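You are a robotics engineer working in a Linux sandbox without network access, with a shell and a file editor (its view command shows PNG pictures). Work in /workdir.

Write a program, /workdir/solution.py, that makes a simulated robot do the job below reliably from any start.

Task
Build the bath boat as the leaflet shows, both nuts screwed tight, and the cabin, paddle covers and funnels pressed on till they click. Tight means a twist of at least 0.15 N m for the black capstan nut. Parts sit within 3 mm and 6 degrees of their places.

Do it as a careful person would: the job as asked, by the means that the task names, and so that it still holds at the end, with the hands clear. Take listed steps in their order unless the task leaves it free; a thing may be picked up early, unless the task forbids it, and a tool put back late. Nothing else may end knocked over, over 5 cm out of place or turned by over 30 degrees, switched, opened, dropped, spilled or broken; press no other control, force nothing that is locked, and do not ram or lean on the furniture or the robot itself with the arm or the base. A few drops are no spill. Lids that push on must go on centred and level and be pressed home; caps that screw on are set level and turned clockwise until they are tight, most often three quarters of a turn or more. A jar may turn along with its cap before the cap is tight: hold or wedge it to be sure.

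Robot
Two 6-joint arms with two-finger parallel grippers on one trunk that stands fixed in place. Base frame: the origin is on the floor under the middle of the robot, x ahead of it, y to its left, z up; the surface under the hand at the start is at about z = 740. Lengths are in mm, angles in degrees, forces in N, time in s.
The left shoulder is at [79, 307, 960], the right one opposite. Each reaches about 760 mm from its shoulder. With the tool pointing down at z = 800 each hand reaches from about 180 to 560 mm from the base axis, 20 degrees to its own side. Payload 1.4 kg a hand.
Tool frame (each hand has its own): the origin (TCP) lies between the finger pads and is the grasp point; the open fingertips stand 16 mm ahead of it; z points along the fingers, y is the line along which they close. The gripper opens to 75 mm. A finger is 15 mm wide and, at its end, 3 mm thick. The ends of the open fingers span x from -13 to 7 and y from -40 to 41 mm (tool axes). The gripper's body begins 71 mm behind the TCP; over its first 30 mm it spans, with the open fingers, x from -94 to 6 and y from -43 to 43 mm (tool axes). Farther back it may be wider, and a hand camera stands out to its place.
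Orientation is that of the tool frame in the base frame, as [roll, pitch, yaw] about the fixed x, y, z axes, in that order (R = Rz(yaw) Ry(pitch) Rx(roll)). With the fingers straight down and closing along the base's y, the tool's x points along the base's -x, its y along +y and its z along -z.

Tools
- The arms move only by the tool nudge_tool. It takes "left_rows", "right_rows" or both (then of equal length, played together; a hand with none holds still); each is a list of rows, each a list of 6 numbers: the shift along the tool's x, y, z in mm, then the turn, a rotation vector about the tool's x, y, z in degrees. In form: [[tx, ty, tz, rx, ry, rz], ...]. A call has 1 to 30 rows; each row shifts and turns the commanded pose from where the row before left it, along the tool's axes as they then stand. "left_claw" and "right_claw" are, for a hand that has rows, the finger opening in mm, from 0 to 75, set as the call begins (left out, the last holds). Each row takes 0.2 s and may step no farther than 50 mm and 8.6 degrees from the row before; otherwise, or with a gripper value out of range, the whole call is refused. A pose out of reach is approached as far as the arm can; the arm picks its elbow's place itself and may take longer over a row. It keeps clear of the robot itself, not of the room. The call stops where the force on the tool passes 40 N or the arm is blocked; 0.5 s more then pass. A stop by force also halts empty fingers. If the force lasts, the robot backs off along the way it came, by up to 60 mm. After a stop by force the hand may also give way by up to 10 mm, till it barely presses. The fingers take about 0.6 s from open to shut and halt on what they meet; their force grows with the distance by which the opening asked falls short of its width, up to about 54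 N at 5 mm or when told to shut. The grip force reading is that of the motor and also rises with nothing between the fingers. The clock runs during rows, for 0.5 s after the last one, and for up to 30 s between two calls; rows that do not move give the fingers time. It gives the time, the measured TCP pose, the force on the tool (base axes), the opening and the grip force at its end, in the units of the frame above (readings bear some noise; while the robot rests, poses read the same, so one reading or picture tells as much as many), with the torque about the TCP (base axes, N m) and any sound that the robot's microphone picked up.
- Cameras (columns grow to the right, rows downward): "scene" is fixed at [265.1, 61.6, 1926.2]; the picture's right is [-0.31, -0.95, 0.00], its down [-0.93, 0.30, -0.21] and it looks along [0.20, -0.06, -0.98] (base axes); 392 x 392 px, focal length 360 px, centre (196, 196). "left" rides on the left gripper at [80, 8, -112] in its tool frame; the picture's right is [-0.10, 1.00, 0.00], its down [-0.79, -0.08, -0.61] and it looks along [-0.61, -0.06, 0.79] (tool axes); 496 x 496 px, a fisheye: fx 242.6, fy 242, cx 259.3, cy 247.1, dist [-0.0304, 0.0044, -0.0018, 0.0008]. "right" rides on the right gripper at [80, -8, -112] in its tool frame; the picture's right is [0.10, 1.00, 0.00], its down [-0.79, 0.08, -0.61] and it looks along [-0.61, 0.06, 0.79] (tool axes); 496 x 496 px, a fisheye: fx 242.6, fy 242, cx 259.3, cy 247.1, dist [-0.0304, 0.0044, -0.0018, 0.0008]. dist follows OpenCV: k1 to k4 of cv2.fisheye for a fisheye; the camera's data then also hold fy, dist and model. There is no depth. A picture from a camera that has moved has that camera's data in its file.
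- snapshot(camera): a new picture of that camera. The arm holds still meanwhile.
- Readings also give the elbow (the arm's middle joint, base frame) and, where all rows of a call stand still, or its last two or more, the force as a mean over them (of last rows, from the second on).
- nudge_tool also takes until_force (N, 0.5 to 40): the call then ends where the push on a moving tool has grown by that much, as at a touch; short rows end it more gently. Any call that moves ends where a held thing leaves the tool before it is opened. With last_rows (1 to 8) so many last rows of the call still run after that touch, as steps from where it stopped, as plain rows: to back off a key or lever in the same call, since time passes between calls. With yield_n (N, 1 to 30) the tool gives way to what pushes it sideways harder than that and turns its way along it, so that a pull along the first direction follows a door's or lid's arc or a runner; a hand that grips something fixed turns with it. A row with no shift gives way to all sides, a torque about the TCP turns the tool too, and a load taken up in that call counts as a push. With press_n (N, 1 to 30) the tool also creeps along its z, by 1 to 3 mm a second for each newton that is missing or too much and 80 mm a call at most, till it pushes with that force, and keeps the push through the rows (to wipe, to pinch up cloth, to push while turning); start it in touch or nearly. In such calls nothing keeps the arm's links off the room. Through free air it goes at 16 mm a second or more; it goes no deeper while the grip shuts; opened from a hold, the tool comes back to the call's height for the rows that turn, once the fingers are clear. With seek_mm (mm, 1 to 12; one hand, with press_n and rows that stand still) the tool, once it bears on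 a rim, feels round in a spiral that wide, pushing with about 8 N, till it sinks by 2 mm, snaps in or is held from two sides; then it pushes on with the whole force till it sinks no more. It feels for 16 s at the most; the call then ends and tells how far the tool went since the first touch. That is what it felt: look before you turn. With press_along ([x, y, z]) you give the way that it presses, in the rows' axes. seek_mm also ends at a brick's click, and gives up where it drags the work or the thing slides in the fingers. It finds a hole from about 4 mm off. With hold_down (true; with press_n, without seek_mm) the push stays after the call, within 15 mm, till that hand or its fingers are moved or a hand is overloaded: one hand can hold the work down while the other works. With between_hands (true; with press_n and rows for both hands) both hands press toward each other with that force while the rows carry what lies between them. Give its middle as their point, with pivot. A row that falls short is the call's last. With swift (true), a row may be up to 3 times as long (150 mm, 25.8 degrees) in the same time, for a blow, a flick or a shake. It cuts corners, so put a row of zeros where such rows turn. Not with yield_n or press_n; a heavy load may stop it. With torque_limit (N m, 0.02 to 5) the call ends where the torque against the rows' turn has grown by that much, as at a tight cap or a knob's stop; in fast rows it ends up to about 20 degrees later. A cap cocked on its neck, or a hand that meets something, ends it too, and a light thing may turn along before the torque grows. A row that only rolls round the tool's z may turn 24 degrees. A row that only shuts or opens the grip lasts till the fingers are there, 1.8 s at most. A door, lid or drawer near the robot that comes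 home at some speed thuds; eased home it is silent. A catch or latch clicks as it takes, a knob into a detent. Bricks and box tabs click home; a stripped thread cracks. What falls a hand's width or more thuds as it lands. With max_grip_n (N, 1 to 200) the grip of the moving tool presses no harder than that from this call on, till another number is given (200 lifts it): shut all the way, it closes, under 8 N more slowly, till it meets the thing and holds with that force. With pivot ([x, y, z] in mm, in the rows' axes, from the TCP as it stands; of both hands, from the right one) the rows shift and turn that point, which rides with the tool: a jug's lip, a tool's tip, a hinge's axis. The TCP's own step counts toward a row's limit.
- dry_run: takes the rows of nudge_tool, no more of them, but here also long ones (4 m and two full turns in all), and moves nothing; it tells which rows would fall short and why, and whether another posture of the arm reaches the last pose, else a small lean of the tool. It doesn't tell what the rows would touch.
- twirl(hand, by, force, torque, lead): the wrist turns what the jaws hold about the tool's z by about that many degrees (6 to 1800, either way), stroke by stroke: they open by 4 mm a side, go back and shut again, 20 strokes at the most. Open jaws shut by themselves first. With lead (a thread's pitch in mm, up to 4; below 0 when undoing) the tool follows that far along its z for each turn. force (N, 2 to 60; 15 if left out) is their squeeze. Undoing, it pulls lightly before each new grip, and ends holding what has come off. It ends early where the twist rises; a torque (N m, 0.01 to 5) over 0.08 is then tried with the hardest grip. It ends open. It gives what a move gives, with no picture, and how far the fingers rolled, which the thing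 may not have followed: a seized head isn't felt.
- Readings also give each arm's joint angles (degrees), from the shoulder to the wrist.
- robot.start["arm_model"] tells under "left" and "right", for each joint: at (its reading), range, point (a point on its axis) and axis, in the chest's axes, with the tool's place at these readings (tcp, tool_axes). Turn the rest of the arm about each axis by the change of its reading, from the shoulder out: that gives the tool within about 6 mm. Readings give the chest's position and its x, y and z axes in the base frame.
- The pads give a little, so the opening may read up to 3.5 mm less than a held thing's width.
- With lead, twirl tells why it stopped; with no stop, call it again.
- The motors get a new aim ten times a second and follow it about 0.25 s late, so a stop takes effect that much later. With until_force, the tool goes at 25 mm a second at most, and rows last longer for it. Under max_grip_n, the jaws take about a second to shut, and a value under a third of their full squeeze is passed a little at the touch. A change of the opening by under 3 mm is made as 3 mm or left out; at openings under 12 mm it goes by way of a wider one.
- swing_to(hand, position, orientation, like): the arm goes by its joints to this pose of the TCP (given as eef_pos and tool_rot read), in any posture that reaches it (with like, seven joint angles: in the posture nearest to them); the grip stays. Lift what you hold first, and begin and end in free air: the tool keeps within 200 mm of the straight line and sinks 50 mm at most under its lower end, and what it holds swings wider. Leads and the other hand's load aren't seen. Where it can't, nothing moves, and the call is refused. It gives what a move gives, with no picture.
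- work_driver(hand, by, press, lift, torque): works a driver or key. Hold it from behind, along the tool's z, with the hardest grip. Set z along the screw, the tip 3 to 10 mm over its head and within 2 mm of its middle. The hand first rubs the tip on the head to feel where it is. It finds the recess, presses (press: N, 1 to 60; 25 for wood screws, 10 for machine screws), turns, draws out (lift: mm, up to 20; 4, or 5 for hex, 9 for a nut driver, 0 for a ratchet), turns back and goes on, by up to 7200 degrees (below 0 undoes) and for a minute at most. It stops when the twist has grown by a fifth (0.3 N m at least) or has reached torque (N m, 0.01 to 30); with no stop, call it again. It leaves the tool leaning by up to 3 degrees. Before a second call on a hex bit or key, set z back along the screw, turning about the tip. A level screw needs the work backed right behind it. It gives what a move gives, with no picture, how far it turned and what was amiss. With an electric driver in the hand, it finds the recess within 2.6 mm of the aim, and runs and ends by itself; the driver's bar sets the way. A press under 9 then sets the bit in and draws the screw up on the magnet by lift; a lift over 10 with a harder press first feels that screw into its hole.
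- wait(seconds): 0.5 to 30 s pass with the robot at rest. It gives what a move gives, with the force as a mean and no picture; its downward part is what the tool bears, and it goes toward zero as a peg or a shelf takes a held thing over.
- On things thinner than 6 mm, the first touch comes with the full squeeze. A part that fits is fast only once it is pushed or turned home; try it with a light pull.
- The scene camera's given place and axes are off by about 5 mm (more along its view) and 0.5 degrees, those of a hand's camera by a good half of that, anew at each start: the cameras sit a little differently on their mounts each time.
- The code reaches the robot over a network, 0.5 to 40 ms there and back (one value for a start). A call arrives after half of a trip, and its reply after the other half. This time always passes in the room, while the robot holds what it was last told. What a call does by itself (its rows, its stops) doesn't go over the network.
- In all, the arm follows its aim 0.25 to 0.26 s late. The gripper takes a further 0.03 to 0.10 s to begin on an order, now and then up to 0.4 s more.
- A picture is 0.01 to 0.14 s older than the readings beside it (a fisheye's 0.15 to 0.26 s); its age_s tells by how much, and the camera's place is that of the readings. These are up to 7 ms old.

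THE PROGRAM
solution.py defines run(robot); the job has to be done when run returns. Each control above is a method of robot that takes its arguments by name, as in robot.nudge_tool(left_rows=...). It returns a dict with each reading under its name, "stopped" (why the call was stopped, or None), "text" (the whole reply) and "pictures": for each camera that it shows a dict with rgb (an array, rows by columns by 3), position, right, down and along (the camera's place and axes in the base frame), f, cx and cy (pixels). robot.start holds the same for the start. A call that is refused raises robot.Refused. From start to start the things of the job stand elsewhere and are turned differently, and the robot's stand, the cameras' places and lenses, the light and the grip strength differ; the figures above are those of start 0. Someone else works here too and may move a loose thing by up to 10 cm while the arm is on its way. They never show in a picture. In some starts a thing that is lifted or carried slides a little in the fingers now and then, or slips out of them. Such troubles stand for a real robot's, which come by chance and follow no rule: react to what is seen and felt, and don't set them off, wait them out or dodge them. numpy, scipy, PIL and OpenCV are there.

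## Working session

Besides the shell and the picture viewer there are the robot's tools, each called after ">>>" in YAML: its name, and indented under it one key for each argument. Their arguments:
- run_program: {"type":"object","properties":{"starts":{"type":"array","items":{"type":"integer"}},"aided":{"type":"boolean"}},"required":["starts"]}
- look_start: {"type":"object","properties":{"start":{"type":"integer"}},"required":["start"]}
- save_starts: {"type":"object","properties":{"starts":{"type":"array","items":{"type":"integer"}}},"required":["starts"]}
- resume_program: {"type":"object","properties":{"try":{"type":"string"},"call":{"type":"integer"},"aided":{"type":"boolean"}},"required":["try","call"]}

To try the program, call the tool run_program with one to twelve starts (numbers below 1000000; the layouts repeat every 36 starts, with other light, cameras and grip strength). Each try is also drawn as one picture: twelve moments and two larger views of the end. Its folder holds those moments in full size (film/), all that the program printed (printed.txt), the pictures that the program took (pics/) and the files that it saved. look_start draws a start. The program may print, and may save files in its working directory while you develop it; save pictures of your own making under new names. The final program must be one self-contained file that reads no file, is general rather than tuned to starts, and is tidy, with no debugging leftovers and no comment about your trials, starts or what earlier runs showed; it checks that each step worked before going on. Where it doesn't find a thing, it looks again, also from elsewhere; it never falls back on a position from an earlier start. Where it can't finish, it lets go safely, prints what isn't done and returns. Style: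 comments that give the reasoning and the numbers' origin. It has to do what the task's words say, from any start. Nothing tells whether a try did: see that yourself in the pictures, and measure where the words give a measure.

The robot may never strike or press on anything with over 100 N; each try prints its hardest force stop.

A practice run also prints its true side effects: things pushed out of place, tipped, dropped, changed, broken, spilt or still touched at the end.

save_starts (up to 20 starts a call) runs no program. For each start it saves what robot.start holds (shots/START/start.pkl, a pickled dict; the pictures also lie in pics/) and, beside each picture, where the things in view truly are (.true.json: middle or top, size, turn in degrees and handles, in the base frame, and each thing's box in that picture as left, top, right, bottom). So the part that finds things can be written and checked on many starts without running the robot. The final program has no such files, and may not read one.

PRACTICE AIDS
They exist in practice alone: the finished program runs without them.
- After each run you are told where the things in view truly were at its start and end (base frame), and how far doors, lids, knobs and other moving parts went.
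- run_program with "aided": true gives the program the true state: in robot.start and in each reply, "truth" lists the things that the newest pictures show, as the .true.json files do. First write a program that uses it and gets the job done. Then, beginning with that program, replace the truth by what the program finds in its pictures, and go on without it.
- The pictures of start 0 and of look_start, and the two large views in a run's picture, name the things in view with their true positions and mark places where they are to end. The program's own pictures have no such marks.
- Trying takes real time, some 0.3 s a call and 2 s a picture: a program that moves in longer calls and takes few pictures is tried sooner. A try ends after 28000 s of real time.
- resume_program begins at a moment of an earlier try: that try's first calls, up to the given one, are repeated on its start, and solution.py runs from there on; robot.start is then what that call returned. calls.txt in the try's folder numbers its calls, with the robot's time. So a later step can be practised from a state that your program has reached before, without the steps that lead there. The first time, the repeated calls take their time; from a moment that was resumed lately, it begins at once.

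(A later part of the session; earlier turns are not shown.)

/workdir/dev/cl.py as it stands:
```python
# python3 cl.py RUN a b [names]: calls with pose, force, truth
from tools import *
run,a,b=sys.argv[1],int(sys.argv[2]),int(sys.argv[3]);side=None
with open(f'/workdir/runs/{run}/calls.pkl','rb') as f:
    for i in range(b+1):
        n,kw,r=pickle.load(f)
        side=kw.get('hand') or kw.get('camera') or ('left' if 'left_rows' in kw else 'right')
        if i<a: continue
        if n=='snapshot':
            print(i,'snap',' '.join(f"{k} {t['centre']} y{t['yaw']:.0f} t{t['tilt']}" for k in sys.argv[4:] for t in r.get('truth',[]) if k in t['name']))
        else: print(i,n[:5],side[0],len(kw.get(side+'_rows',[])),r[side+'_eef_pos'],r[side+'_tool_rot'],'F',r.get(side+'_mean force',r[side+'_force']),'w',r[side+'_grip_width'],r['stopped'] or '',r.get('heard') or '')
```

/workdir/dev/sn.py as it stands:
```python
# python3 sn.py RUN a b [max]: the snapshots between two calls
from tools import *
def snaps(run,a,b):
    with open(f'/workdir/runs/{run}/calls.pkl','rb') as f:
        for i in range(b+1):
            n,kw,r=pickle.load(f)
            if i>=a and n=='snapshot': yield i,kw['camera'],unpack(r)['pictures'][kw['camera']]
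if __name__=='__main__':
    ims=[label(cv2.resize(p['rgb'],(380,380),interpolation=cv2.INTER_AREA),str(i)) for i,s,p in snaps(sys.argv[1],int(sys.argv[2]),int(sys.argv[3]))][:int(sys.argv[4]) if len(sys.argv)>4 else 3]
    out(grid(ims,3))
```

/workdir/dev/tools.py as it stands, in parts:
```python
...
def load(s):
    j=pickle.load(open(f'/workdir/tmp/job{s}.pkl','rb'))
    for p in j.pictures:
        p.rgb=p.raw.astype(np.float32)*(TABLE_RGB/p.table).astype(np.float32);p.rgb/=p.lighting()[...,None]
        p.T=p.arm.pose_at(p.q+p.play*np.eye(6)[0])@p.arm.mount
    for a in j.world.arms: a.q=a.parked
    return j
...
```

```bash
cd /workdir && cat src/b_parts.py
```

```text
from a_geometry import *

# --------------------------------------------------------------------- parts
# All dimensions were measured in close-up pictures. Each part has its origin in the middle of
# its underside (the wheels: on their axle), with x towards the bow and z up as in the finished boat.

PLAN = [(-150, 37), (85, 37), (115, 28), (137.4, 13.8), (150, 0), (137.4, -13.8), (115, -28), (85, -37), (-150, -37)]
INSIDE = [(-146, 33), (84.4, 33), (113.3, 24.3), (134.8, 10.7), (144.6, 0), (134.8, -10.7), (113.3, -24.3), (84.4, -33),
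          (-146, -33)]
RIM, DECK, CABIN, ROOF = 39.7, 5.8, 34.0, 5.0   # heights
POSTS, PEGS = (-86.0, 74.0), (-30.0, -2.0)      # x of the hull's threaded posts and of the cabin's pegs
SOCKET = (84.2, 25.0)                           # where the mast stands on the wooden holder
LEAN = np.tan(30 * RAD)                         # how far the leaflet leans back for each mm of height

# A finger's sections: z, x of its back and of its front, thickness.
FINGER = ((16, -5.9, 6.3, 2.7), (-11, -25.9, 6.6, 7.3), (-45.8, -46, 6.7, 21.5), (-57, -65, 9.5, 22.4))


def hull_shape():
    s = Shape(1.5).prism(PLAN, 0, RIM, BLUE).box(-184, -150, -6.6, 6.6, 26, RIM, BLUE).prism(INSIDE, 3.8, RIM, None)
    s.box(-178.3, -153.7, -2.7, 2.7, 26, RIM, None)
    s.box(-13.8, -6.2, 33, 37, 27.7, RIM, None).box(-13.8, -6.2, -37, -33, 27.7, RIM, None)
    s.box(2.7, 59.3, -12.3, 12.3, 3.8, 9.8, BLUE).box(5.2, 56.8, -9.8, 9.8, 3.8, 9.8, None)
    for x in POSTS:
        s.cylinder(x, 0, 6.9, 3.8, 38.9, BLUE).cylinder(x, 0, 3.8, 38.9, 60, BLUE)
    return s.finish()


def deck_shape():
    s = Shape(1.5).prism(PLAN, 0, DECK, BROWN).box(-48.4, 36.4, -15, 15, DECK, 17.6, BROWN)
    s.cylinder(-127, 0, 5.4, DECK, 20.7, BROWN)
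    s.cylinder(112, 0, 7.4, DECK, 19.6, BROWN).cylinder(112, 0, 4.1, DECK, 19.6, None)
    for x, y, post in ((-25, 29.5, POSTS[0]), (5, 29.5, POSTS[1])):
        s.cylinder(x, y, 2.9, DECK, 14.2, BROWN).cylinder(x, -y, 2.9, DECK, 14.2, BROWN).cylinder(post, 0, 4.6, 0, DECK, None)
    return s.finish()


def rudder_shape():
    return Shape().box(-11.5, 11.5, -1.4, 1.4, 0, 35.1, YELLOW).box(-13.5, 13.5, -6.4, 6.4, 35.1, 47, YELLOW).finish()


def wheels_shape():
    s = Shape().cylinder(0, 0, 3, -39, 39, ORANGE, turn(x=90)).cylinder(0, 0, 6.7, -13.8, 13.8, ORANGE, turn(x=90))
    for side in (90, -90):   # the paddles may stand at any angle, so the space they sweep has no set colour
        s.cylinder(0, 0, 23.5, 42.3, 54, GLARE, turn(x=side), False).cylinder(0, 0, 24, 39, 42.3, ORANGE, turn(x=side))
    return s.finish()


def bar_shape():
    return Shape().box(-24.6, 24.6, -8.6, 8.6, 0, 19.5, STEEL).finish()


def nut_shape():
    return Shape().cylinder(0, 0, 13, 0, 19, BLACK).cylinder(0, 0, 4, 0, 19, None).finish()


def cabin_shape():
    s = Shape().box(-47, 47, -19.5, 19.5, 0, CABIN, WHITE).box(-43.7, 43.7, -16.2, 16.2, 0, CABIN - 3, None)
    for x in PEGS:
        s.cylinder(x, 0, 3.8, CABIN, 53, WHITE)
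    for x in range(-34, 35, 17):
        for side in (90, -90):
            s.cylinder(0, 0, 3.7, 19.5, 19.8, PANE, shift(x, 0, 23) @ turn(x=side))
    return s.finish()


def cover_shape(colour):
    arch = [(-31, 0), (-25.7, 11), (-11.9, 18.1), (11.9, 18.1), (25.7, 11), (31, 0)]
    return Shape().box(-28, 28, 3.6, 18.3, 0, 16.5, colour).prism(arch, 18.25, -3.6, colour, turn(x=90)).finish()


def roof_shape():
    s = Shape().box(-53, 53, -24, 24, 0, ROOF, TEAL).box(21.9, 42.1, -10.1, 10.1, ROOF, 15.7, TEAL)
    for x in PEGS:
        s.cylinder(x - 1, 0, 4.6, 0, ROOF, None)
    return s.finish()


def funnel_shape():
    return Shape().cylinder(0, 0, 10.5, 0, 32.3, YELLOW).cylinder(0, 0, 10.5, 32.3, 42, BLACK).cylinder(0, 0, 4.3, 0, 42, None).finish()


def wheelhouse_shape():
    s = Shape().box(-14, 14, -14, 14, 0, 25.5, CREAM).box(-15.5, 15.5, -15.5, 15.5, 25.5, 28, CREAM)
    for angle in range(0, 360, 90):
        s.box(14, 14.3, -9, 9, 12.2, 21.1, PANE, turn(z=angle))
    return s.finish()


def ring_shape():
    return Shape().torus(12.4, 5.1, 5.1, STRIPED).finish()


def mast_shape():
    s = Shape().cylinder(0, 0, 3.5, 0, 72, WHITE).cylinder(0, 0, 8, 45.7, 57, PURPLE)
    return s.cylinder(0, 0, 4.5, 72, 79, YELLOW, outlined=False).finish()


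def holder_shape():
    """The wooden stand of the wheels and the mast, with its origin on the table under the wheels."""
    s = Shape(1.5).box(-38, 113, -41, 41, 0, 8, WOOD).box(68, 98, -26, -15, 8, 26, WOOD)
    for y in (-25, 25):
        s.box(-10, 10, y - 3, y + 3, 8, 40, WOOD).box(-4, 4, y - 3, y + 3, 31, 40, None)
    return s.cylinder(*SOCKET, 7.3, 8, 22, WOOD).cylinder(*SOCKET, 4.1, 8, 22, None).finish()


def leaflet_shape():
    """An A3 card that leans on a prop, with its origin where its face meets the table; a little wider, to be safe."""
    return Shape(20).prism([(-3, 0), (270 * LEAN - 3, 270), (175, 270), (210, 0)], -222, 222, GLARE, turn(x=90)).finish()


def hand_shapes(opening):
    """The fingers, and the gripper's body as far as it hides things from the camera."""
    fingers = Shape(1.5)
    for side in (1, -1):
        rings = [[(x, side * (opening / 2 + y), z) for x, y in ((back, 0), (front, 0), (front, thick), (back, thick))]
                 for z, back, front, thick in FINGER]
        for low, high in zip(rings, rings[1:]):
            fingers.loft(low, high, HAND)
    return fingers.finish()


HAND_BODY = Shape(20).box(-94, 9, -62, 62, -240, -54, HAND).finish()
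HAND_CAMERA = Shape(20).box(9, 105, -30, 30, -150, -92, HAND).finish()


def resting(shape, R):
    """The pose in which a shape, turned by R, lies on the plane z = 0 with its middle over the origin."""
    middle = apply(R, shape.middle)
    return shift(-middle[0], -middle[1], -apply(R, shape.corners)[:, 2].min()) @ R


class Thing:
    """A body with a pose: in the base frame, or in the tool's frame while an arm holds it.

    colours: those that give it away in a picture. rests: the ways it is laid down; tumbles: those it may fall into.
    folds: how often it looks the same in a turn about its own z (0: round). perch: its height on the holder.
    pinches: where the fingers can take it, as (middle, the axis they close along, width, how poor a hold that is).
    """

    def __init__(self, name, shape, colours=(), pinches=(), rests=(turn(),), tumbles=(), folds=1, perch=0.0):
        self.name, self.shape, self.colours, self.pinches, self.folds = name, shape, colours, pinches, folds
        self.rests, self.tumbles = ([resting(shape, R) for R in ways] for ways in (rests, tumbles))
        self.perches = [raised(resting(shape, turn()), perch)] * bool(perch)
        self.stands = self.perches or self.rests   # how it is looked for
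        self.symmetries = np.array([turn(z=angle) for angle in np.arange(0, 360, 360 / (folds or 36))])
        if name == 'wheels':
            self.symmetries = np.array([turn(y=angle) @ S for angle in range(0, 360, 15) for S in self.symmetries])
        side = np.sort(shape.high - shape.low)
        self.least = 0.04 * side[1] * side[2] if name in ('mast', 'life ring') else 0.15 * side[0] * side[2]
        self.T, self.holder, self.states, self.lost, self.tumbled = None, None, None, False, False

    def pose(self):
        return self.holder.pose() @ self.T if self.holder else self.T

    def middle(self):
        return apply(self.pose(), self.shape.middle)

    def axle(self):
        """The direction about which it can roll as it lies; zero if it can't."""
        return self.T[:3, 2] * (not self.folds and abs(self.T[2, 2]) < 0.5)


def kit():
    X, Y, Z = 0, 1, 2
    level, port, starboard, keel_up = (turn(x=angle) for angle in (0, -90, 90, 180))
    nut = nut_shape(), [BLACK], [((0, 0, 13), X, 26, 0), ((0, 0, 9.5), Z, 19, 1)], [level], [starboard], 0
    funnel = (funnel_shape(), [YELLOW], [((0, 0, z), X, 21.2, cost) for z, cost in ((31, 0), (14, 2), (38, 4), (4, 4))]
              + [((0, 0, 21), Z, 42, 1)], [level, starboard], [keel_up], 0)
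    # High up, where a cover's arch is narrower than its block; the farther outboard, the more room beside the cabin.
    cover = ([((0, y, z), X, 56, cost) for y, z, cost in ((9, 15.5, 0), (6, 15.5, 0.15), (3, 15.5, 0.5), (12, 8, 2))]
             + [((0, 0, 11), Y, 36.5, 0.3), ((0, 0, 9), Z, 18.1, 1)], [level], [port, starboard, keel_up])
    return [
        Thing('hull', hull_shape(), [BLUE], [((x, y, 30), Y, 4, 0) for x in (-26, 6) for y in (-35, 35)]),
        Thing('deck', deck_shape(), [BROWN],
              [((-8, 0, 14), Y, 30, 0)] + [((-10, y, 12.8), X, 35.8, 2) for y in (-29.5, 29.5)]),
        Thing('wheels', wheels_shape(), [ORANGE], [((0, 0, 0), X, 12.8, 0)], folds=2, perch=10),
        Thing('rudder', rudder_shape(), [YELLOW], [((0, 1.7, 42.7), X, 27, 0)], [turn(x=82)], folds=2),
        Thing('cabin', cabin_shape(), [WHITE], [((0, 0, 28), Y, 39, 0), ((-16, 0, 47), X, 35.6, 1)]
              + [((15, y, CABIN / 2), Z, CABIN, 1) for y in (-14, 14)], [level, starboard, port]),
        Thing('green cover', cover_shape(GREEN), [GREEN], *cover),
        Thing('red cover', cover_shape(RED), [RED], *cover),
        # On its back the roof rests on its block and its aft edge. Stood nearly on end, it falls right side up.
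        Thing('roof', roof_shape(), [TEAL], [((31.6, 0, 12), axis, 20.2, 0) for axis in (X, Y)] + [((42, 0, 2.5), Y, 48, 2)],
              tumbles=[turn(y=188), turn(y=-82)]),
        Thing('first nut', *nut),
        Thing('second nut', *nut),
        Thing('first funnel', *funnel),
        Thing('second funnel', *funnel),
        Thing('life ring', ring_shape(), [RED], [((0, 0, 5.1), X, 35, 0)], folds=0),
        Thing('mast', mast_shape(), [PURPLE], [((0, 0, 51.3), X, 16, 0)], [turn(x=85)], folds=0, perch=8),
        # Held any lower, the fingertips come down on the rim of the bar's pocket.
        Thing('ballast bar', bar_shape(), [STEEL], [((0, 0, 17.5), Y, 17.6, 0), ((0, 0, 17.5), X, 50, 0.5)], folds=2),
        Thing('wheelhouse', wheelhouse_shape(), [CREAM], [((0, 0, 25), X, 31, 0), ((0, 0, 8), X, 28, 2)],
              tumbles=[turn(x=87), keel_up], folds=4),
        Thing('holder', holder_shape()),
        Thing('leaflet', leaflet_shape())]


class Slot:
    """Where a part belongs: its pose on the part below, and how far it slides down to get there.

    A part that clicks has a spot to press on, right over what it clicks onto.
    """

    def __init__(self, part, base, T, depth, spot=None):
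        self.part, self.base, self.T, self.depth, self.spot = part, base, T, depth, spot
        self.screws = 'nut' in part
        self.rest = 7.5 if self.screws else 2 if spot else 0   # the last of the way, which takes turning or pressing


# The leaflet's steps, in its order.
SLOTS = (
    Slot('rudder', 'hull', shift(-166, 0, RIM - 34.6), 34.6),
    Slot('wheels', 'hull', shift(-10, 0, 30.8), 33),
    Slot('ballast bar', 'hull', shift(31, 0, 3.8), 6),
    Slot('deck', 'hull', shift(z=RIM), 20.3),
    Slot('first nut', 'hull', shift(POSTS[0], 0, RIM + DECK), 14.5),
    Slot('second nut', 'hull', shift(POSTS[1], 0, RIM + DECK), 14.5),
    Slot('cabin', 'deck', shift(-6, 0, DECK), 12, (11, 0, CABIN)),
    Slot('green cover', 'deck', shift(-10, -40.4, DECK), 8.7, (0, 10, 16.5)),
    Slot('red cover', 'deck', shift(-10, 40.4, DECK) @ turn(z=180), 8.7, (0, 10, 16.5)),
    Slot('roof', 'cabin', shift(1, 0, CABIN), 19),
    Slot('first funnel', 'cabin', shift(PEGS[0], 0, CABIN + ROOF), 14, (0, 0, 42)),
    Slot('second funnel', 'cabin', shift(PEGS[1], 0, CABIN + ROOF), 14, (0, 0, 42)),
    Slot('wheelhouse', 'roof', shift(32, 0, ROOF), 11),
    Slot('life ring', 'deck', shift(-127, 0, DECK), 13),
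    Slot('mast', 'deck', shift(112, 0, DECK), 14))
```

```bash
cd /workdir/dev && export OMP_NUM_THREADS=1; python3 cl.py 043_start114 150 430 rudder | grep "snap rudder" | cut -c1-100 | tail -n 8; ./lg 043_114 5; ./lg 043_114 6 "see|hover|down" | head -50
```

```text
384 snap rudder [371.0, 181.0, 769.0] y94 t0
390 snap rudder [372.0, 181.0, 769.0] y94 t0
396 snap rudder [381.0, 179.0, 769.0] y92 t0
403 snap rudder [384.0, 178.0, 769.0] y92 t0
408 snap rudder [381.0, 178.0, 769.0] y92 t0
413 snap rudder [381.0, 178.0, 769.0] y91 t0
427 snap rudder [408.0, 189.0, 745.0] y129 t82
428 snap rudder [408.0, 189.0, 745.0] y129 t82
== 5 deck call 289
 pick deck left at [591 33] lean 30 w 35.8 skew 0 cost 9.5 call 289
 #293 see l deck 1.29/821
 #295 see l deck 1.35/846
 #300 see l deck 1.24/824
 held: span 34.9 pinch [1.6 -0.1 12.4] planned [0 0 13.5] turned [0.1 0.4 -0]
 insert deck lean 30 call 300
 vantage 80 [915 374] 0.97 249 193
 #303 see l deck 1.29/883 hull 1.19/541
 #304 see r hull 1.18/168 deck 1.16/645
 aside [-0 0 0] [-1 1 1 -1 -1 -1]
 #306 see l deck 1.28/883 hull 1.17/519
 #307 see r hull 1.24/157 deck 1.20/608
 hover [0 0] [-2.5 2.3 -0.2] [0.2 0.5 0.3] [0.1 1 -0.1]
 #309 see l deck 1.28/882 hull 1.20/537
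 #310 see r hull 1.29/150 deck 1.19/613
 hover [0 0] [-0.5 0 2.3] [0 0 -0.2] [0.1 -0.1 -0.4]
 down [-0.3 -0.8 -4.9] [0.1 0.3 -0.2]
 home [-0.3 -0.6 1.3] [0.3 -0.1 -0]
 #313 see l deck 1.21/784 hull 1.19/459
 #314 see r hull 1.15/158 deck 1.24/475
 there [0 -0.5 0.8] [0.2 0.1 -0.1] [0.3 -0.1 -0]
 #318 see r hull 1.13/162 deck 1.23/403
 #319 see l hull 1.27/414 deck 1.28/754
 misfit 2 [0 -0.4 -0.5 -0 0.3 -0.2]
 TRUE deck [1 0.1 0.9] yaw 0.0 tilt 0 hull [381.0, 30.0, 770.0] -87.0
 cpu 5
== 6 first nut call 319
 pick first nut left at [557 282] lean 10 w 26 skew 0 cost 0.2 call 319
 held: span 25.6 pinch [-0.3 -0.3 6.2] planned [0 0 8] turned [0.1 -0.6 0.1]
 insert first nut lean 11 call 330
 vantage 80 [77 289] 0.68 285 143
 aside [-0 0 0] [1 1 1 -1 1 -1]
 there [-0.5 -0.4 8.2] [-2 2.3 -0] [0.2 0.1 0.3]
 misfit 2 [-0.6 -0.4 7.4 -0.9 1.4 -0]
 screw left 65 180 3.04100793682306 7.38299625361401
 stroke 179 [0.9 -0.5 1.2] [-0.16, 0.01, -0.01] 26.6 [-1.4 0.6 -1.4] [-0.7 -0.1 -0.6]
 stroke 179 [-0.4 -0.5 -0.1] [-0.08, -0.04, 0.01] 26.3 [-0.8 1.8 -0.9] [0.2 0.2 -0.6]
 stroke 179 [0.7 -0.9 -0.3] [-0.07, -0.02, 0.06] 26.3 [0 0.8 -1.1] [2.1 -1.2 -0.6]
 stroke 179 [0.2 0.3 0.3] [-0.09, -0.04, 0.07] 25.9 [1.4 1.5 -1.4] [3.1 -1.4 -0.6]
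 stroke 179 [0 -1.6 2.4] [0.07, -0.01, -0.01] 25.6 [0.2 -0 -1.7] [2.3 -3 -0.6]
 stroke 179 [1.2 -1 -0.4] [-0.09, 0.05, 0.03] 24.8 [2.2 1.8 -0.4] [1.3 -1.9 -0.6]
 stroke 179 [-0.7 -0.5 1.1] [0.01, 0.14, 0.03] 24.8 [0.1 -1 -1.6] [-0.2 -3.9 -0.6]
 stroke 179 [0.8 -0.2 1.6] [-0.05, 0.05, 0.04] 24.8 [-0.5 -2.6 -0.3] [-0.9 -4.7 -0.6]
 stroke 180 [0.6 -0.1 2.6] [-0.21, -0.02, -0.01] 24.5 [0.4 -2.9 -1.1] [-0.9 -4.7 -0.6]
 stroke 179 [1.7 -0.8 0.8] [-0.06, 0.02, 0.03] 24.8 [1.4 -2.3 -0] [-7 -2.5 -0.6]
 stroke 180 [2.8 -1.6 0.2] [-0.08, 0.12, 0.0] 24.8 [-2.4 -2.5 -1.1] [-7 -1.5 -0.6]
 stroke 180 [0.5 -1.5 3] [0.05, 0.25, 0.01] 24.8 [-1.7 -3.2 -1.1] [-7 -1.6 -0.6]
 #416 {'stopped': 'stopped in row 3 (left hand): the torque grew by the amount asked; the commanded pose is no
 tighten 3.0 0.14 0.14 [-1.6 -1.2 15.8]
 tighten 6.0 0.13 0.13 [-1.9 -0.5 15.9]
 tighten 9.0 0.19 0.25 [-5 0.8 15.3]
 tighten 10.5 0.21 0.25 [-6.5 0.6 15.7]
 tighten 12.0 0.27 0.28 [-3.3 1.5 16.9]
 tighten 13.5 0.37 0.37 [-3.8 0.6 17.8]
 stroke 20 [0.3 1.2 1.6] [-0.11, -0.23, 0.04] 24.5 [-9.5 -3.9 -0.7] [-7 -1.8 -0.6]
 misfit 1 [0.4 -0.5 -3.1 -1.8 2.4 -0]
 TRUE first nut [0.7 0.1 0] yaw -145.0 tilt 0 hull [385.0, 25.0, 770.0] -79.0
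 cpu 6
```

```bash
cd /workdir/dev && export OMP_NUM_THREADS=1; python3 cl.py 043_start114 408 428 rudder hull| cut -c1-170; python3 sn.py 043_start114 408 428
```

```text
408 snap rudder [381.0, 178.0, 769.0] y92 t0 hull [386.0, 30.0, 770.0] y-88 t0
409 nudge l 3 [389.9, 106.0, 804.1] [176.6, 1.0, -110.9] F [0.72, -0.39, -0.39] w 40.0  
410 nudge l 5 [389.6, 107.0, 803.0] [176.2, 1.4, -111.1] F [-2.49, 0.97, 11.11] w 24.8  
411 nudge l 27 [383.6, 104.3, 805.8] [-177.7, 0.2, 68.7] F [0.5, -1.5, 3.0] w 24.8  
412 nudge l 29 [388.0, 102.8, 803.6] [176.5, 0.8, -111.4] F [2.09, -1.39, 0.03] w 39.6  
413 snap rudder [381.0, 178.0, 769.0] y91 t0 hull [386.0, 30.0, 770.0] y-88 t0
414 nudge l 3 [389.9, 106.5, 803.8] [176.5, 0.8, -110.8] F [1.33, -0.84, -0.44] w 39.6  
415 nudge l 5 [389.9, 107.4, 803.1] [176.5, 1.1, -110.7] F [-0.83, 0.5, 10.48] w 24.5  
416 nudge l 27 [390.2, 103.7, 804.7] [176.2, -0.3, -121.3] F [1.0, -1.2, 3.1] w 24.5 stopped in row 3 (left hand): the torque grew by the amount asked; the commanded pose
417 nudge l 4 [390.6, 105.9, 803.3] [176.1, 0.1, -121.3] F [-1.12, -0.37, 16.87] w 24.5  
418 nudge l 3 [390.2, 105.5, 803.2] [176.1, 0.1, -122.2] F [-1.65, -1.23, 15.77] w 24.5  
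419 nudge l 3 [389.1, 104.4, 803.0] [176.4, -0.5, -125.6] F [-1.94, -0.46, 15.95] w 24.5  
420 nudge l 3 [382.9, 102.6, 803.1] [175.5, -2.2, -128.5] F [-5.02, 0.82, 15.27] w 24.5  
421 nudge l 3 [377.8, 101.3, 803.5] [175.0, -3.5, -129.8] F [-6.51, 0.57, 15.66] w 24.5  
422 nudge l 3 [379.2, 101.3, 803.5] [175.0, -3.5, -130.9] F [-3.32, 1.46, 16.95] w 24.5  
423 nudge l 3 [379.0, 100.9, 803.4] [175.1, -3.5, -131.3] F [-3.77, 0.62, 17.84] w 24.5  
424 swing l 0 [378.6, 100.0, 804.9] [175.2, -4.1, -131.1] F [0.3, 1.2, 1.6] w 24.5  
425 nudge l 2 [378.3, 99.5, 804.8] [175.2, -4.0, -131.1] F [0.27, 0.06, 0.19] w 39.6  
426 nudge l 7 [378.3, 101.9, 850.5] [175.4, -3.8, -131.0] F [0.11, -0.17, -1.22] w 39.6  
427 snap rudder [408.0, 189.0, 745.0] y129 t82 hull [385.0, 25.0, 770.0] y-79 t0
428 snap rudder [408.0, 189.0, 745.0] y129 t82 hull [385.0, 25.0, 770.0] y-79 t0
```

View /workdir/tmp/m.png

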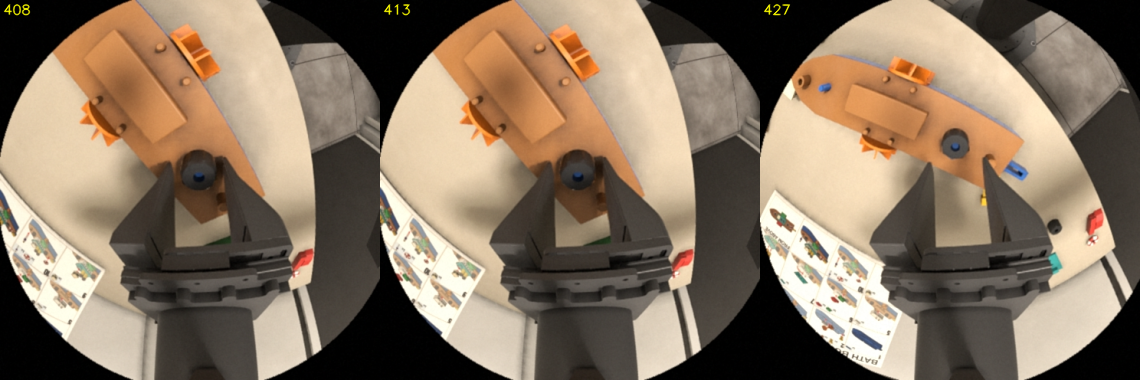

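```bash
cd /workdir/dev && export OMP_NUM_THREADS=1; python3 cl.py 043_start114 60 700 green | grep "snap green" | awk '{z=$4$5$6; if(z!=p) print; p=z}' | cut -c1-100 | tail -n 12; python3 - <<'E'
from tools import *
with open('/workdir/runs/043_start114/calls.pkl','rb') as f:
    for i in range(430):
        n,kw,r=pickle.load(f)
        if i>413 and n!='snapshot': print(i,r.get('heard'),r['text'][:0],[k for k in r if 'sound' in k or 'heard' in k])
E
grep -c "not where it was" ../runs/043_start114/log.txt
```

```text
61 snap green [361.0, 156.0, 749.0] y-50 t0
70 snap green [359.0, 157.0, 780.0] y-50 t0
72 snap green [440.0, 273.0, 776.0] y0 t1
78 snap green [435.0, 276.0, 749.0] y0 t0
690 snap green [440.0, 276.0, 785.0] y0 t1
694 snap green [332.0, 2.0, 838.0] y-80 t1
698 snap green [333.0, 1.0, 804.0] y-81 t3
414 None  []
415 None  []
416 None  []
417 None  []
418 None  []
419 None  []
420 None  []
421 None  []
422 None  []
423 None  []
424 None  []
425 None  []
426 None  []
429 None  []
0
```

```bash
cd /workdir/dev && export OMP_NUM_THREADS=1; python3 cl.py 043_start91 1129 1137 hull| cut -c1-170; grep -h "^ drag" ../runs/043_*/log.txt | cut -c1-140; cat ../src/h_plan.py
```

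```text
1129 snap hull [406.0, 6.0, 770.0] y-76 t0
1130 nudge l 2 [400.1, 95.1, 835.6] [-178.8, -4.9, -121.2] F [-0.36, 0.09, 0.23] w 0.0  
1131 nudge l 5 [400.3, 97.4, 802.1] [-179.1, -4.6, -121.0] F [-0.16, 0.67, 3.88] w 0.0  
1132 nudge l 6 [400.1, 98.3, 801.2] [-179.2, -4.4, -121.0] F [-0.94, -0.08, 7.75] w 0.0  
1133 nudge l 7 [424.7, 91.1, 806.2] [-179.6, -5.1, -121.8] F [0.2, -0.2, 1.5] w 0.0  
1134 nudge l 8 [426.0, 91.5, 848.8] [-179.6, -4.8, -121.8] F [-0.08, 0.11, -0.87] w 0.0  
1135 nudge l 19 [295.4, 347.7, 1050.3] [-179.5, 13.3, -167.6] F [1.34, -0.28, 1.18] w 0.0  
1136 nudge r 23 [397.7, 12.3, 913.6] [-174.1, -14.8, -55.2] F [-1.98, -2.74, -0.44] w 74.5  
1137 snap hull [407.0, 6.0, 770.0] y-76 t0
 drag hull [425.  41. 770.] -66 right touch [91. 21. 46.] lean 7 way [-74. -44.  -0.] call 541
 drag hull [380.  11. 770.] -81 left touch [-106.  -24.   47.] lean 10 way [28. 13. -0.] call 1043
 drag red cover [760. 139. 749.] -99 left touch [ 5. 11. 20.] lean 55 way [-90. 107.   0.] call 681
 drag hull [447.   7. 770.] -79 right touch [ 91. -21.  47.] lean 5 way [-69.  -2.  -0.] call 642
 drag hull [406.  -6. 770.] -90 right touch [-115.   19.   47.] lean 11 way [-24.  20.  -0.] call 670
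 drag deck [661. -84. 750.] -97 right touch [-5.  5. 20.] lean 30 way [-47. -17.   0.] call 235
 drag rudder [ 765. -342.  745.] 24 right touch [ 3.  9. 42.] lean 50 way [-138.  -24.    0.] call 127
 drag deck [ 686. -104.  750.] -103 right touch [-5.  5. 20.] lean 35 way [-108.   19.    0.] call 284
 drag hull [405.   7. 770.] -76 left touch [-107.   17.   46.] lean 5 way [28. -5. -0.] call 1127
 drag hull [406.   7. 770.] -76 left touch [-107.   17.   46.] lean 5 way [26. -5. -0.] call 1164
 drag hull [406.   7. 770.] -76 left touch [-107.   17.   46.] lean 5 way [26. -6. -0.] call 1201
 drag hull [408.   7. 770.] -77 right touch [95. 20. 46.] lean 0 way [-23. -12.  -0.] call 1239
from g_motion import *

# ------------------------------------------------------------------ planning

BACK_OFF = 50.0    # the hand comes and goes along its fingers over this length
REGRASP = 3.0      # the cost of taking a part once more; a lean of 45 degrees costs 1


class Grips:
    """All the ways to hold a thing: the tool's poses in the thing's frame, the pinches, and what each costs."""

    def __init__(self, thing):
        rows, shape = [], thing.shape
        # Where the pinch lies on the pads: how far behind their tips, how far aside, and the cost of that.
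        seats = [(8, 0, 0), (5, 0, 0.3), (2.5, 0, 0.8)]
        if (shape.high - shape.low).min() < 12:   # on a flat thing, leaning fingers only get a corner down to it
            seats += [(2.5, 3.5, 1.2), (2.5, -3.5, 1.2)]
        approach = frame(None, np.outer(np.arange(-1, 30, 2.5), -UP))

        def fits(T, opening):
            return (shape.material(fingers_at(T @ approach, opening).reshape(-1, 3)) == UNKNOWN).all()
        for middle, axis, width, cost in thing.pinches:
            closing, first = np.eye(3)[axis], -np.eye(3)[0 if axis == 2 else 2]
            signs = (1, -1) if thing.folds == 1 or axis == 2 or any(middle[:2]) else (1,)   # symmetry gives the rest
            angles = (0,) if axis == 2 and not thing.folds else range(0, 360, 5 if thing.name == 'rudder' else 10)
            for sign, angle, (depth, aside, extra) in product(signs, angles, seats):
                along = rot(angle * closing) @ first
                T = frame(np.c_[np.cross(sign * closing, along), sign * closing, along], middle) @ shift(aside, 0, depth - 16)
                body = np.abs(apply(T, BODY_POINTS) - shape.middle) - (shape.high - shape.low) / 2
                if body.max(1).min() > 10 and fits(T, width + 2):
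                    rows.append((T, middle, width, width + (16 if fits(T, width + 20) else 10), cost + extra))
        self.poses, self.middles, self.widths, self.openings, self.costs = (np.array(column) for column in zip(*rows))


def hold_costs(arm, relief, T, opening):
    """What it costs to work at each of a stack of tool poses: infinite where it can't be done."""
    cost, opening = np.full(len(T), np.inf), np.minimum(opening + np.zeros(len(T)), 75)
    lean = np.arccos(np.clip(-T[:, 2, 2], -1, 1)) / RAD
    tips = T[:, 2, 3] + 16 * T[:, 2, 2] - 6 * np.abs(T[:, 2, 0]) - (opening / 2 + 3) * np.abs(T[:, 2, 1])
    k = np.flatnonzero((lean < np.where(opening > 0, 55, 63)) & (tips > TABLE_Z + 0.8))
    back = T[k] @ shift(z=-BACK_OFF)
    joints = arm.joints_for(np.stack([T[k], back, raised(T[k], 45)]))
    margin = arm.margin(joints).min(0)
    k, back, margin = k[margin > 3], back[margin > 3], margin[margin > 3]
    free = relief.admits(arm, T[k]) & relief.admits(arm, back)
    k, back, margin = k[free], back[free], margin[free]
    points = np.concatenate([fingers_at(pose, opening[k]) for pose in (T[k], (T[k] + back) / 2, back)], axis=1)
    sight = unit(T[k, :3, :3] @ (arm.mount[:3, 3] - [0, 0, 16]))[:, 2]   # the steeper the view, the better it aims
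    cost[k] = ((lean[k] / 45) ** 2 + 2 * np.maximum(1 - margin / 20, 0) ** 2 + 2 * (1 - sight) ** 2
               + 0.6 * (relief.over(points, 6) < 0.8) + np.where(relief.over(points, 2) < 0.8, np.inf, 0))
    cost[k] += 0.7 * (relief.over(apply(T[k], np.linspace((18, 0, 0), arm.mount[:3, 3], 20)), 6) < 0)   # the view is blocked
    # Within 200 mm of the trunk the robot often refuses a pose.
    cost[k] += (np.maximum(210 - np.minimum(apply(back, BODY_POINTS)[..., 0].min(1), T[k, 0, 3] - 20), 0) / 30) ** 2
    for F in arm.failed:   # within 40 mm and 25 degrees
        cost += 2 * ((np.linalg.norm(T[:, :3, 3] - F[:3, 3], axis=1) < 40) & ((T[:, :3, :3] * F[:3, :3]).sum((1, 2)) > 2.81))
    return cost


def stop_costs(arm, relief, thing, grips, poses, play=14):
    """For each pose of a thing and each grip: the cost at the best of the poses that look the same, and which that is."""
    T = (poses[:, None] @ thing.symmetries)[:, :, None] @ grips.poses
    opening = np.broadcast_to(grips.widths + play, T.shape[:3]).ravel()
    cost = hold_costs(arm, relief, T.reshape(-1, 4, 4), opening).reshape(T.shape[:3])
    return cost.min(1), cost.argmin(1)


class Table:
    """What is known of the table: the room that the hands may use, and the ground that parts may be laid on."""

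    def __init__(self, world, pictures):
        self.world = world
        things = [thing for thing in world.things if thing.T is not None]
        corners = np.vstack([apply(thing.T, thing.shape.corners) for thing in things if thing.name != 'leaflet'])
        # The walls look like the table, so they aren't seen. No part lies nearer to one than 95 mm.
        self.room = grown(convex_region(np.vstack([corners] + [arm.shoulder for arm in world.arms])), 80) > 0
        i, j = np.mgrid[2:GRID[0]:4, 2:GRID[1]:4]
        points = np.stack([CORNER[0] + CELL * i, CORNER[1] + CELL * j, 0 * i + TABLE_Z], -1).reshape(-1, 3)
        votes, count = np.zeros((2, len(points)))
        for picture in pictures:
            P = apply(inv(picture.T), points)
            pixels, distance = picture.project(P), np.linalg.norm(P, axis=1)
            k = np.flatnonzero(picture.shows(pixels) & (distance < 600))
            k = k[~np.isfinite(cast_scene(world.bodies(picture), unit(P[k]))[0])]
            lit = picture.sample(pixels[k], picture.raw).mean(-1) > 0.72 * picture.table.mean()   # the floor is darker
            votes[k] += lit * picture.sample(pixels[k], picture.likeness(TABLE)) / distance[k] ** 2
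            count[k] += 1 / distance[k] ** 2
        bare, other = (np.kron(x.reshape(i.shape), np.ones((4, 4))) > 0 for x in (votes > 0.5 * count, votes < 0.5 * count))
        covered = grown((Relief(things, self.room).height > TABLE_Z).astype(np.uint8), 24) > 0
        ground = bare | (convex_region(corners) > 0) & (covered | ~other)
        ground = cv2.morphologyEx(ground.astype(np.uint8), cv2.MORPH_CLOSE, np.ones((13, 13)))
        self.ground = (ground > 0) & (depth_in(self.room) > 40)
        self.reserved = np.zeros(GRID, bool)   # where the boat is to be built

    def relief(self, *without):
        return Relief([thing for thing in self.world.things
                       if thing.T is not None and not thing.holder and thing not in without], self.room)

    def stages(self, thing, relief, fineness):
        """Poses in which a thing can be laid down, at roomy places within easy reach."""
        space = depth_in(self.ground & ~self.reserved & (relief.height <= TABLE_Z))
        turned = np.array([turn(z=yaw) @ rest for rest in thing.rests + thing.tumbles * thing.tumbled for yaw in
                           np.arange(0, 360 if thing.folds or rest[2, 2] < 0.99 else 1, 15 if thing.shape.radius > 100 else 30 / fineness)])
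        outlines = apply(turned, thing.shape.skeleton)[..., :2]
        i, j = np.nonzero(space[::6, ::6] > 20)
        places = CORNER + 6 * CELL * np.c_[i, j]
        gaps = np.array([space[cells(place + outlines)].min(1) for place in places]).reshape(len(places), len(turned))
        far = np.array([np.linalg.norm(places - arm.shoulder[:2], axis=1) for arm in self.world.arms])
        cost = (np.abs(far.min(0) - 370) + 0.3 * far.max(0)) / 100 - np.minimum(gaps, 45).mean(1) / 15
        chosen, poses = [], []
        for k in np.argsort(cost):
            apart = (np.linalg.norm(places[chosen] - places[k], axis=1) > 55 / fineness).all()
            if apart and gaps[k].max() > 12 and len(chosen) < 22 * fineness ** 2.5:
                chosen.append(k)
                poses += list(shift(*places[k], TABLE_Z) @ turned[gaps[k] > 12])
        return np.array(poses).reshape(-1, 4, 4)

    def touches(self, arm, spot, most_lean):
        """Poses in which the lowest corner of the shut fingertips touches a spot."""
        lean, side, roll = np.mgrid[-15:most_lean + 1:5, -15:16:5, -105:106:15].reshape(3, -1)
        R = about(2, heading(spot - arm.shoulder)) @ about(1, 180 - lean) @ about(0, side) @ about(2, roll)
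        corner = np.clip(-8 * R[:, 2], -1, 1) * [6, 2.7, 16]
        return frame(R, spot - (R * corner[:, None]).sum(-1))

    def drag(self, things, options):
        """The cheapest way to slide things by a touch on their top: the arm, the touch in the first one's frame, and the way.

        Each option is a spot to touch, with ways that it may go and what these cost.
        """
        before, after, best = self.relief(), self.relief(*things), (np.inf,)
        axle = things[0].axle()
        for arm, (spot, ways, costs) in product([arm for arm in self.world.arms if not arm.held], options):
            T = self.touches(arm, np.r_[spot[:2], before.grown[2][cells(spot)]], 60)
            first = hold_costs(arm, before, raised(T, 6), 0)
            # What can roll stays under the fingertips only if their edge lies level across it, and it goes lengthwise.
            first += 4 * np.abs(T[:, :3, 0] @ axle) + 40 * np.abs(T[:, 2, 0]) * axle.any()
            T, first = T[np.argsort(first)[:60]], np.sort(first)[:60]
            for way, cost in zip(ways, costs):
                total = cost + first + hold_costs(arm, after, shift(*way) @ raised(T, 6), 0)
                total += np.linalg.norm(np.cross(way, axle)) / 2
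                if total.min() < best[0]:
                    best = total.min(), arm, inv(things[0].T) @ T[np.argmin(total)], way
        if np.isinf(best[0]):
            raise Setback(f'no hand gets at the {things[0].name}')
        return best[1:]

    def tow(self, thing):
        """How to slide a thing that no hand can take towards a roomy place 400 mm from a shoulder; a long one, in short moves."""
        spot = thing.middle() if thing.axle().any() else apply(thing.T, thing.pinches[0][0])
        outline = spot + np.vstack((apply(thing.T, thing.shape.skeleton) - spot) @ about(2, [-15, 0, 15]))   # it may turn on the way
        space, ground = depth_in(self.relief(thing).height <= TABLE_Z), depth_in(self.ground)
        ways = np.array([length * about(2, angle)[:, 0] for angle in range(0, 360, 10) for length in (50, 80, 110, 140)])
        gaps = np.array([space[cells(outline + k * ways[:, None])].min(1) for k in np.linspace(0.2, 1, 12)])
        far = np.min([np.linalg.norm((spot + ways - arm.shoulder)[:, :2], axis=1) for arm in self.world.arms], axis=0)
        costs = (8 * (gaps < 5).mean(0) + np.abs(far - 400) / 25 - np.minimum(gaps[-1], 40) / 20
                 + np.maximum(20 - ground[cells(spot + ways)], 0) + np.linalg.norm(ways, axis=1) * thing.shape.radius / 2500)
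        return self.drag([thing], [(spot, ways, costs)])

    def haul(self, boat, berth):
        """How to slide the boat back towards its berth: by a bare spot of the deck, at the end that is farther off."""
        spots = [(x, y, 0) for x in (-110, 95) for y in (-20, 0, 20)]
        here = apply(boat[0].T, spots)
        ways = (apply(berth, spots) - here)[:, None] * [[1, 1, 0], [0.5, 0.5, 0]]
        ways += 12 * unit(ways)   # the arm bends by that much before the boat slides
        return self.drag(boat, list(zip(here, ways, -np.linalg.norm(ways, axis=2) / 8)))

    def berth(self, hull, fixed):
        """Where to build the boat, and what lies in the way there.

        The nuts need an upright hand, which reaches about 460 mm from its shoulder; leaning, it reaches 600 with ease.
        """
        others = [thing for thing in self.world.things if thing is not hull and thing.T is not None]
        distances = [depth_in(Relief([thing], self.room).height <= TABLE_Z) for thing in others]
        support = depth_in(self.ground)
        x, y = np.mgrid[-184:151:8, -32:33:8].reshape(2, -1)
        body = np.c_[x, y, 0 * x][(np.abs(y) < np.interp(x, [-151, -150, 85, 150], [9, 37, 37, 2]))]
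        envelope = np.vstack([body] + [(x, y, 0) for x in (-40, -25, -10, 5, 20) for y in (-56, -44, 44, 56)])
        x, y, yaw = np.mgrid[370:501:8, -108:109:12, -30:31:6].reshape(3, -1)
        T = frame(about(2, yaw + 90 * np.sign(hull.T[1, 0])), np.c_[x, y, 0 * x + TABLE_Z])
        T = np.concatenate([hull.T[None], T])
        moved = np.arange(len(T)) > 0
        points = apply(T, [(x, 0, 0) for x in (*POSTS, -10, -166, 112)])[..., :2]
        left, right = (np.linalg.norm(points - arm.shoulder[:2], axis=2) for arm in self.world.arms)

        def excess(value, limit, scale):
            return (np.maximum(value - limit, 0) / scale) ** 2
        cost = (excess(np.minimum(left, right)[:, :2], 405, 22).sum(1) + excess(np.maximum(left, right)[:, 2], 440, 70)
                + excess(right[:, 3:], 560, 50).sum(1) + excess(-points[..., 0].min(1), -330, 25) + 2.0 * moved
                + excess(-points[:, 2, 0], -392, 10) + excess(-points[:, 3, 0], -375, 12)
                + excess(-support[cells(apply(T, body))].min(1), -22, 6) * moved)
        gaps = np.array([distance[cells(apply(T, envelope))].min(1) for distance in distances])
        blocking = gaps < np.where(moved, 20, 10)
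        cost += np.array([50 if thing in fixed else 1.5 for thing in others]) @ blocking
        best = np.argmin(cost)
        self.reserved = grown(convex_region(apply(T[best], envelope)), 24) > 0
        return T[best] if best else None, [thing for thing, blocks in zip(others, blocking[:, best]) if blocks and thing not in fixed]


class Route:
    """The cheapest way for a thing to its goal, with either arm, laying it down and taking it anew where that pays.

    Without a goal, any free place on the table will do.
    """

    def __init__(self, table, thing, grips, goal=None):
        self.thing, self.grips, self.goal = thing, grips, goal
        self.arms, self.relief = table.world.arms, table.relief(thing)
        self.stages, self.onward = np.zeros((0, 4, 4)), np.zeros(0)
        # The cost that remains once an arm holds the thing by a grip
        self.remaining = np.array([self.goal_costs(arm, grips)[0] for arm in self.arms])
        if goal is not None and not thing.holder and np.isinf(self.remaining.min()):
            raise OutOfReach(f'no hand can bring the {thing.name} to its place')
        for fineness, enough in ((1, -1 if thing.holder else REGRASP + 1.5), (2, 30)):
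            if (self.best_stop() if thing.holder else self.first_hold()).cost < enough:
                break
            self.stages = table.stages(thing, self.relief, fineness)
            cost = np.array([self.stage_costs(arm, grips, self.stages)[0] for arm in self.arms])   # by arm, stage and grip
            for _ in range(3):
                self.onward = (cost + (grips.costs + self.remaining)[:, None]).min((0, 2)) + REGRASP
                self.onward = self.onward if goal is not None else np.zeros(len(self.stages))
                self.remaining = np.minimum(self.remaining, (cost + self.onward[:, None]).min(1, initial=np.inf))

    def goal_costs(self, arm, grips):
        if self.goal is None:
            return np.full((2, len(grips.poses)), np.inf)
        cost, symmetry = stop_costs(arm, self.relief, self.thing, grips, self.goal[None], 8)
        return 1.5 * cost[0] + grips.costs, symmetry[0]

    def stage_costs(self, arm, grips, stages):
        parts = [stop_costs(arm, self.relief, self.thing, grips, poses) for poses in
                 np.array_split(stages, 1 + len(stages) * len(self.thing.symmetries) * len(grips.poses) // 4000)]
        return [np.concatenate(column) for column in zip(*parts)]

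    def first_hold(self):
        """The cheapest way to take the thing where it lies.

        At the edge of the reach the hand can't choose its heading, so a small thing may be taken askew;
        one that would roll away if it were towed, even corner to corner.
        """
        thing, best = self.thing, SimpleNamespace(cost=np.inf)
        most = 72 if thing.axle().any() else 36 if thing.shape.radius < 60 else 0
        for skew in sorted(range(-most, most + 1, 12), key=abs):
            if best.cost < (3 + abs(skew) / 8 if abs(skew) <= 36 else np.inf):
                break
            T = shift(*thing.middle()) @ turn(z=skew) @ shift(*-thing.middle()) @ thing.T
            for arm, remaining in zip(self.arms, self.remaining):
                cost, symmetry = stop_costs(arm, self.relief, thing, self.grips, T[None], 14 + abs(skew) / 3)
                total = cost[0] + self.grips.costs + remaining + (3 + abs(skew) / 8 if skew else 0)
                k = np.argmin(total)
                if total[k] < best.cost:
                    S = thing.symmetries[symmetry[0, k]]
                    best = SimpleNamespace(cost=total[k], arm=arm, pose=S @ self.grips.poses[k], skew=skew,
                                           middle=apply(S, self.grips.middles[k]), width=self.grips.widths[k],
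                                           opening=self.grips.openings[k] + abs(skew) / 3, failures=0)
        return best

    def best_stop(self):
        """For the thing as it is held now: the pose to bring it to, and the symmetry if that is its goal."""
        thing, arm, best = self.thing, self.thing.holder, SimpleNamespace(cost=np.inf)
        slip = twist_to(arm.planned.pose, inv(thing.T))
        slip *= (np.abs(slip) > [3, 3, 3, 6, 6, 6]).any()   # the plan's margins allow for less
        grip = SimpleNamespace(poses=twisted(arm.planned.pose, slip)[None], widths=np.array([arm.planned.width]), costs=0)
        (cost,), (k,) = self.goal_costs(arm, grip)
        if cost < best.cost:
            symmetry = thing.symmetries[k]
            best = SimpleNamespace(cost=cost + 2 * arm.planned.failures, pose=self.goal @ symmetry, symmetry=symmetry)
        middles = apply(self.stages, [thing.shape.middle])[:, 0]
        for tilt in (0, 12, 25, 40, 60) if len(self.stages) else ():   # what can't be laid flat is let down on a corner
            tilts = np.array([turn(*axis) for axis in tilt * about(2, range(0, 360 if tilt else 1, 45))[..., 0]])
            poses = np.concatenate(frame(None, middles) @ tilts[:, None] @ frame(None, -middles) @ self.stages)
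            poses[:, 2, 3] += TABLE_Z - apply(poses, thing.shape.corners)[..., 2].min(1)
            costs, symmetries = (column[:, 0] for column in self.stage_costs(arm, grip, poses))
            costs += np.tile(np.minimum(self.onward, 40), len(tilts)) + tilt / 2
            k = np.argmin(costs)
            if costs[k] < best.cost:
                best = SimpleNamespace(cost=costs[k], pose=poses[k] @ thing.symmetries[symmetries[k]], symmetry=None)
            if np.isfinite(costs[k]) or best.cost < 12:
                break
        return best
```

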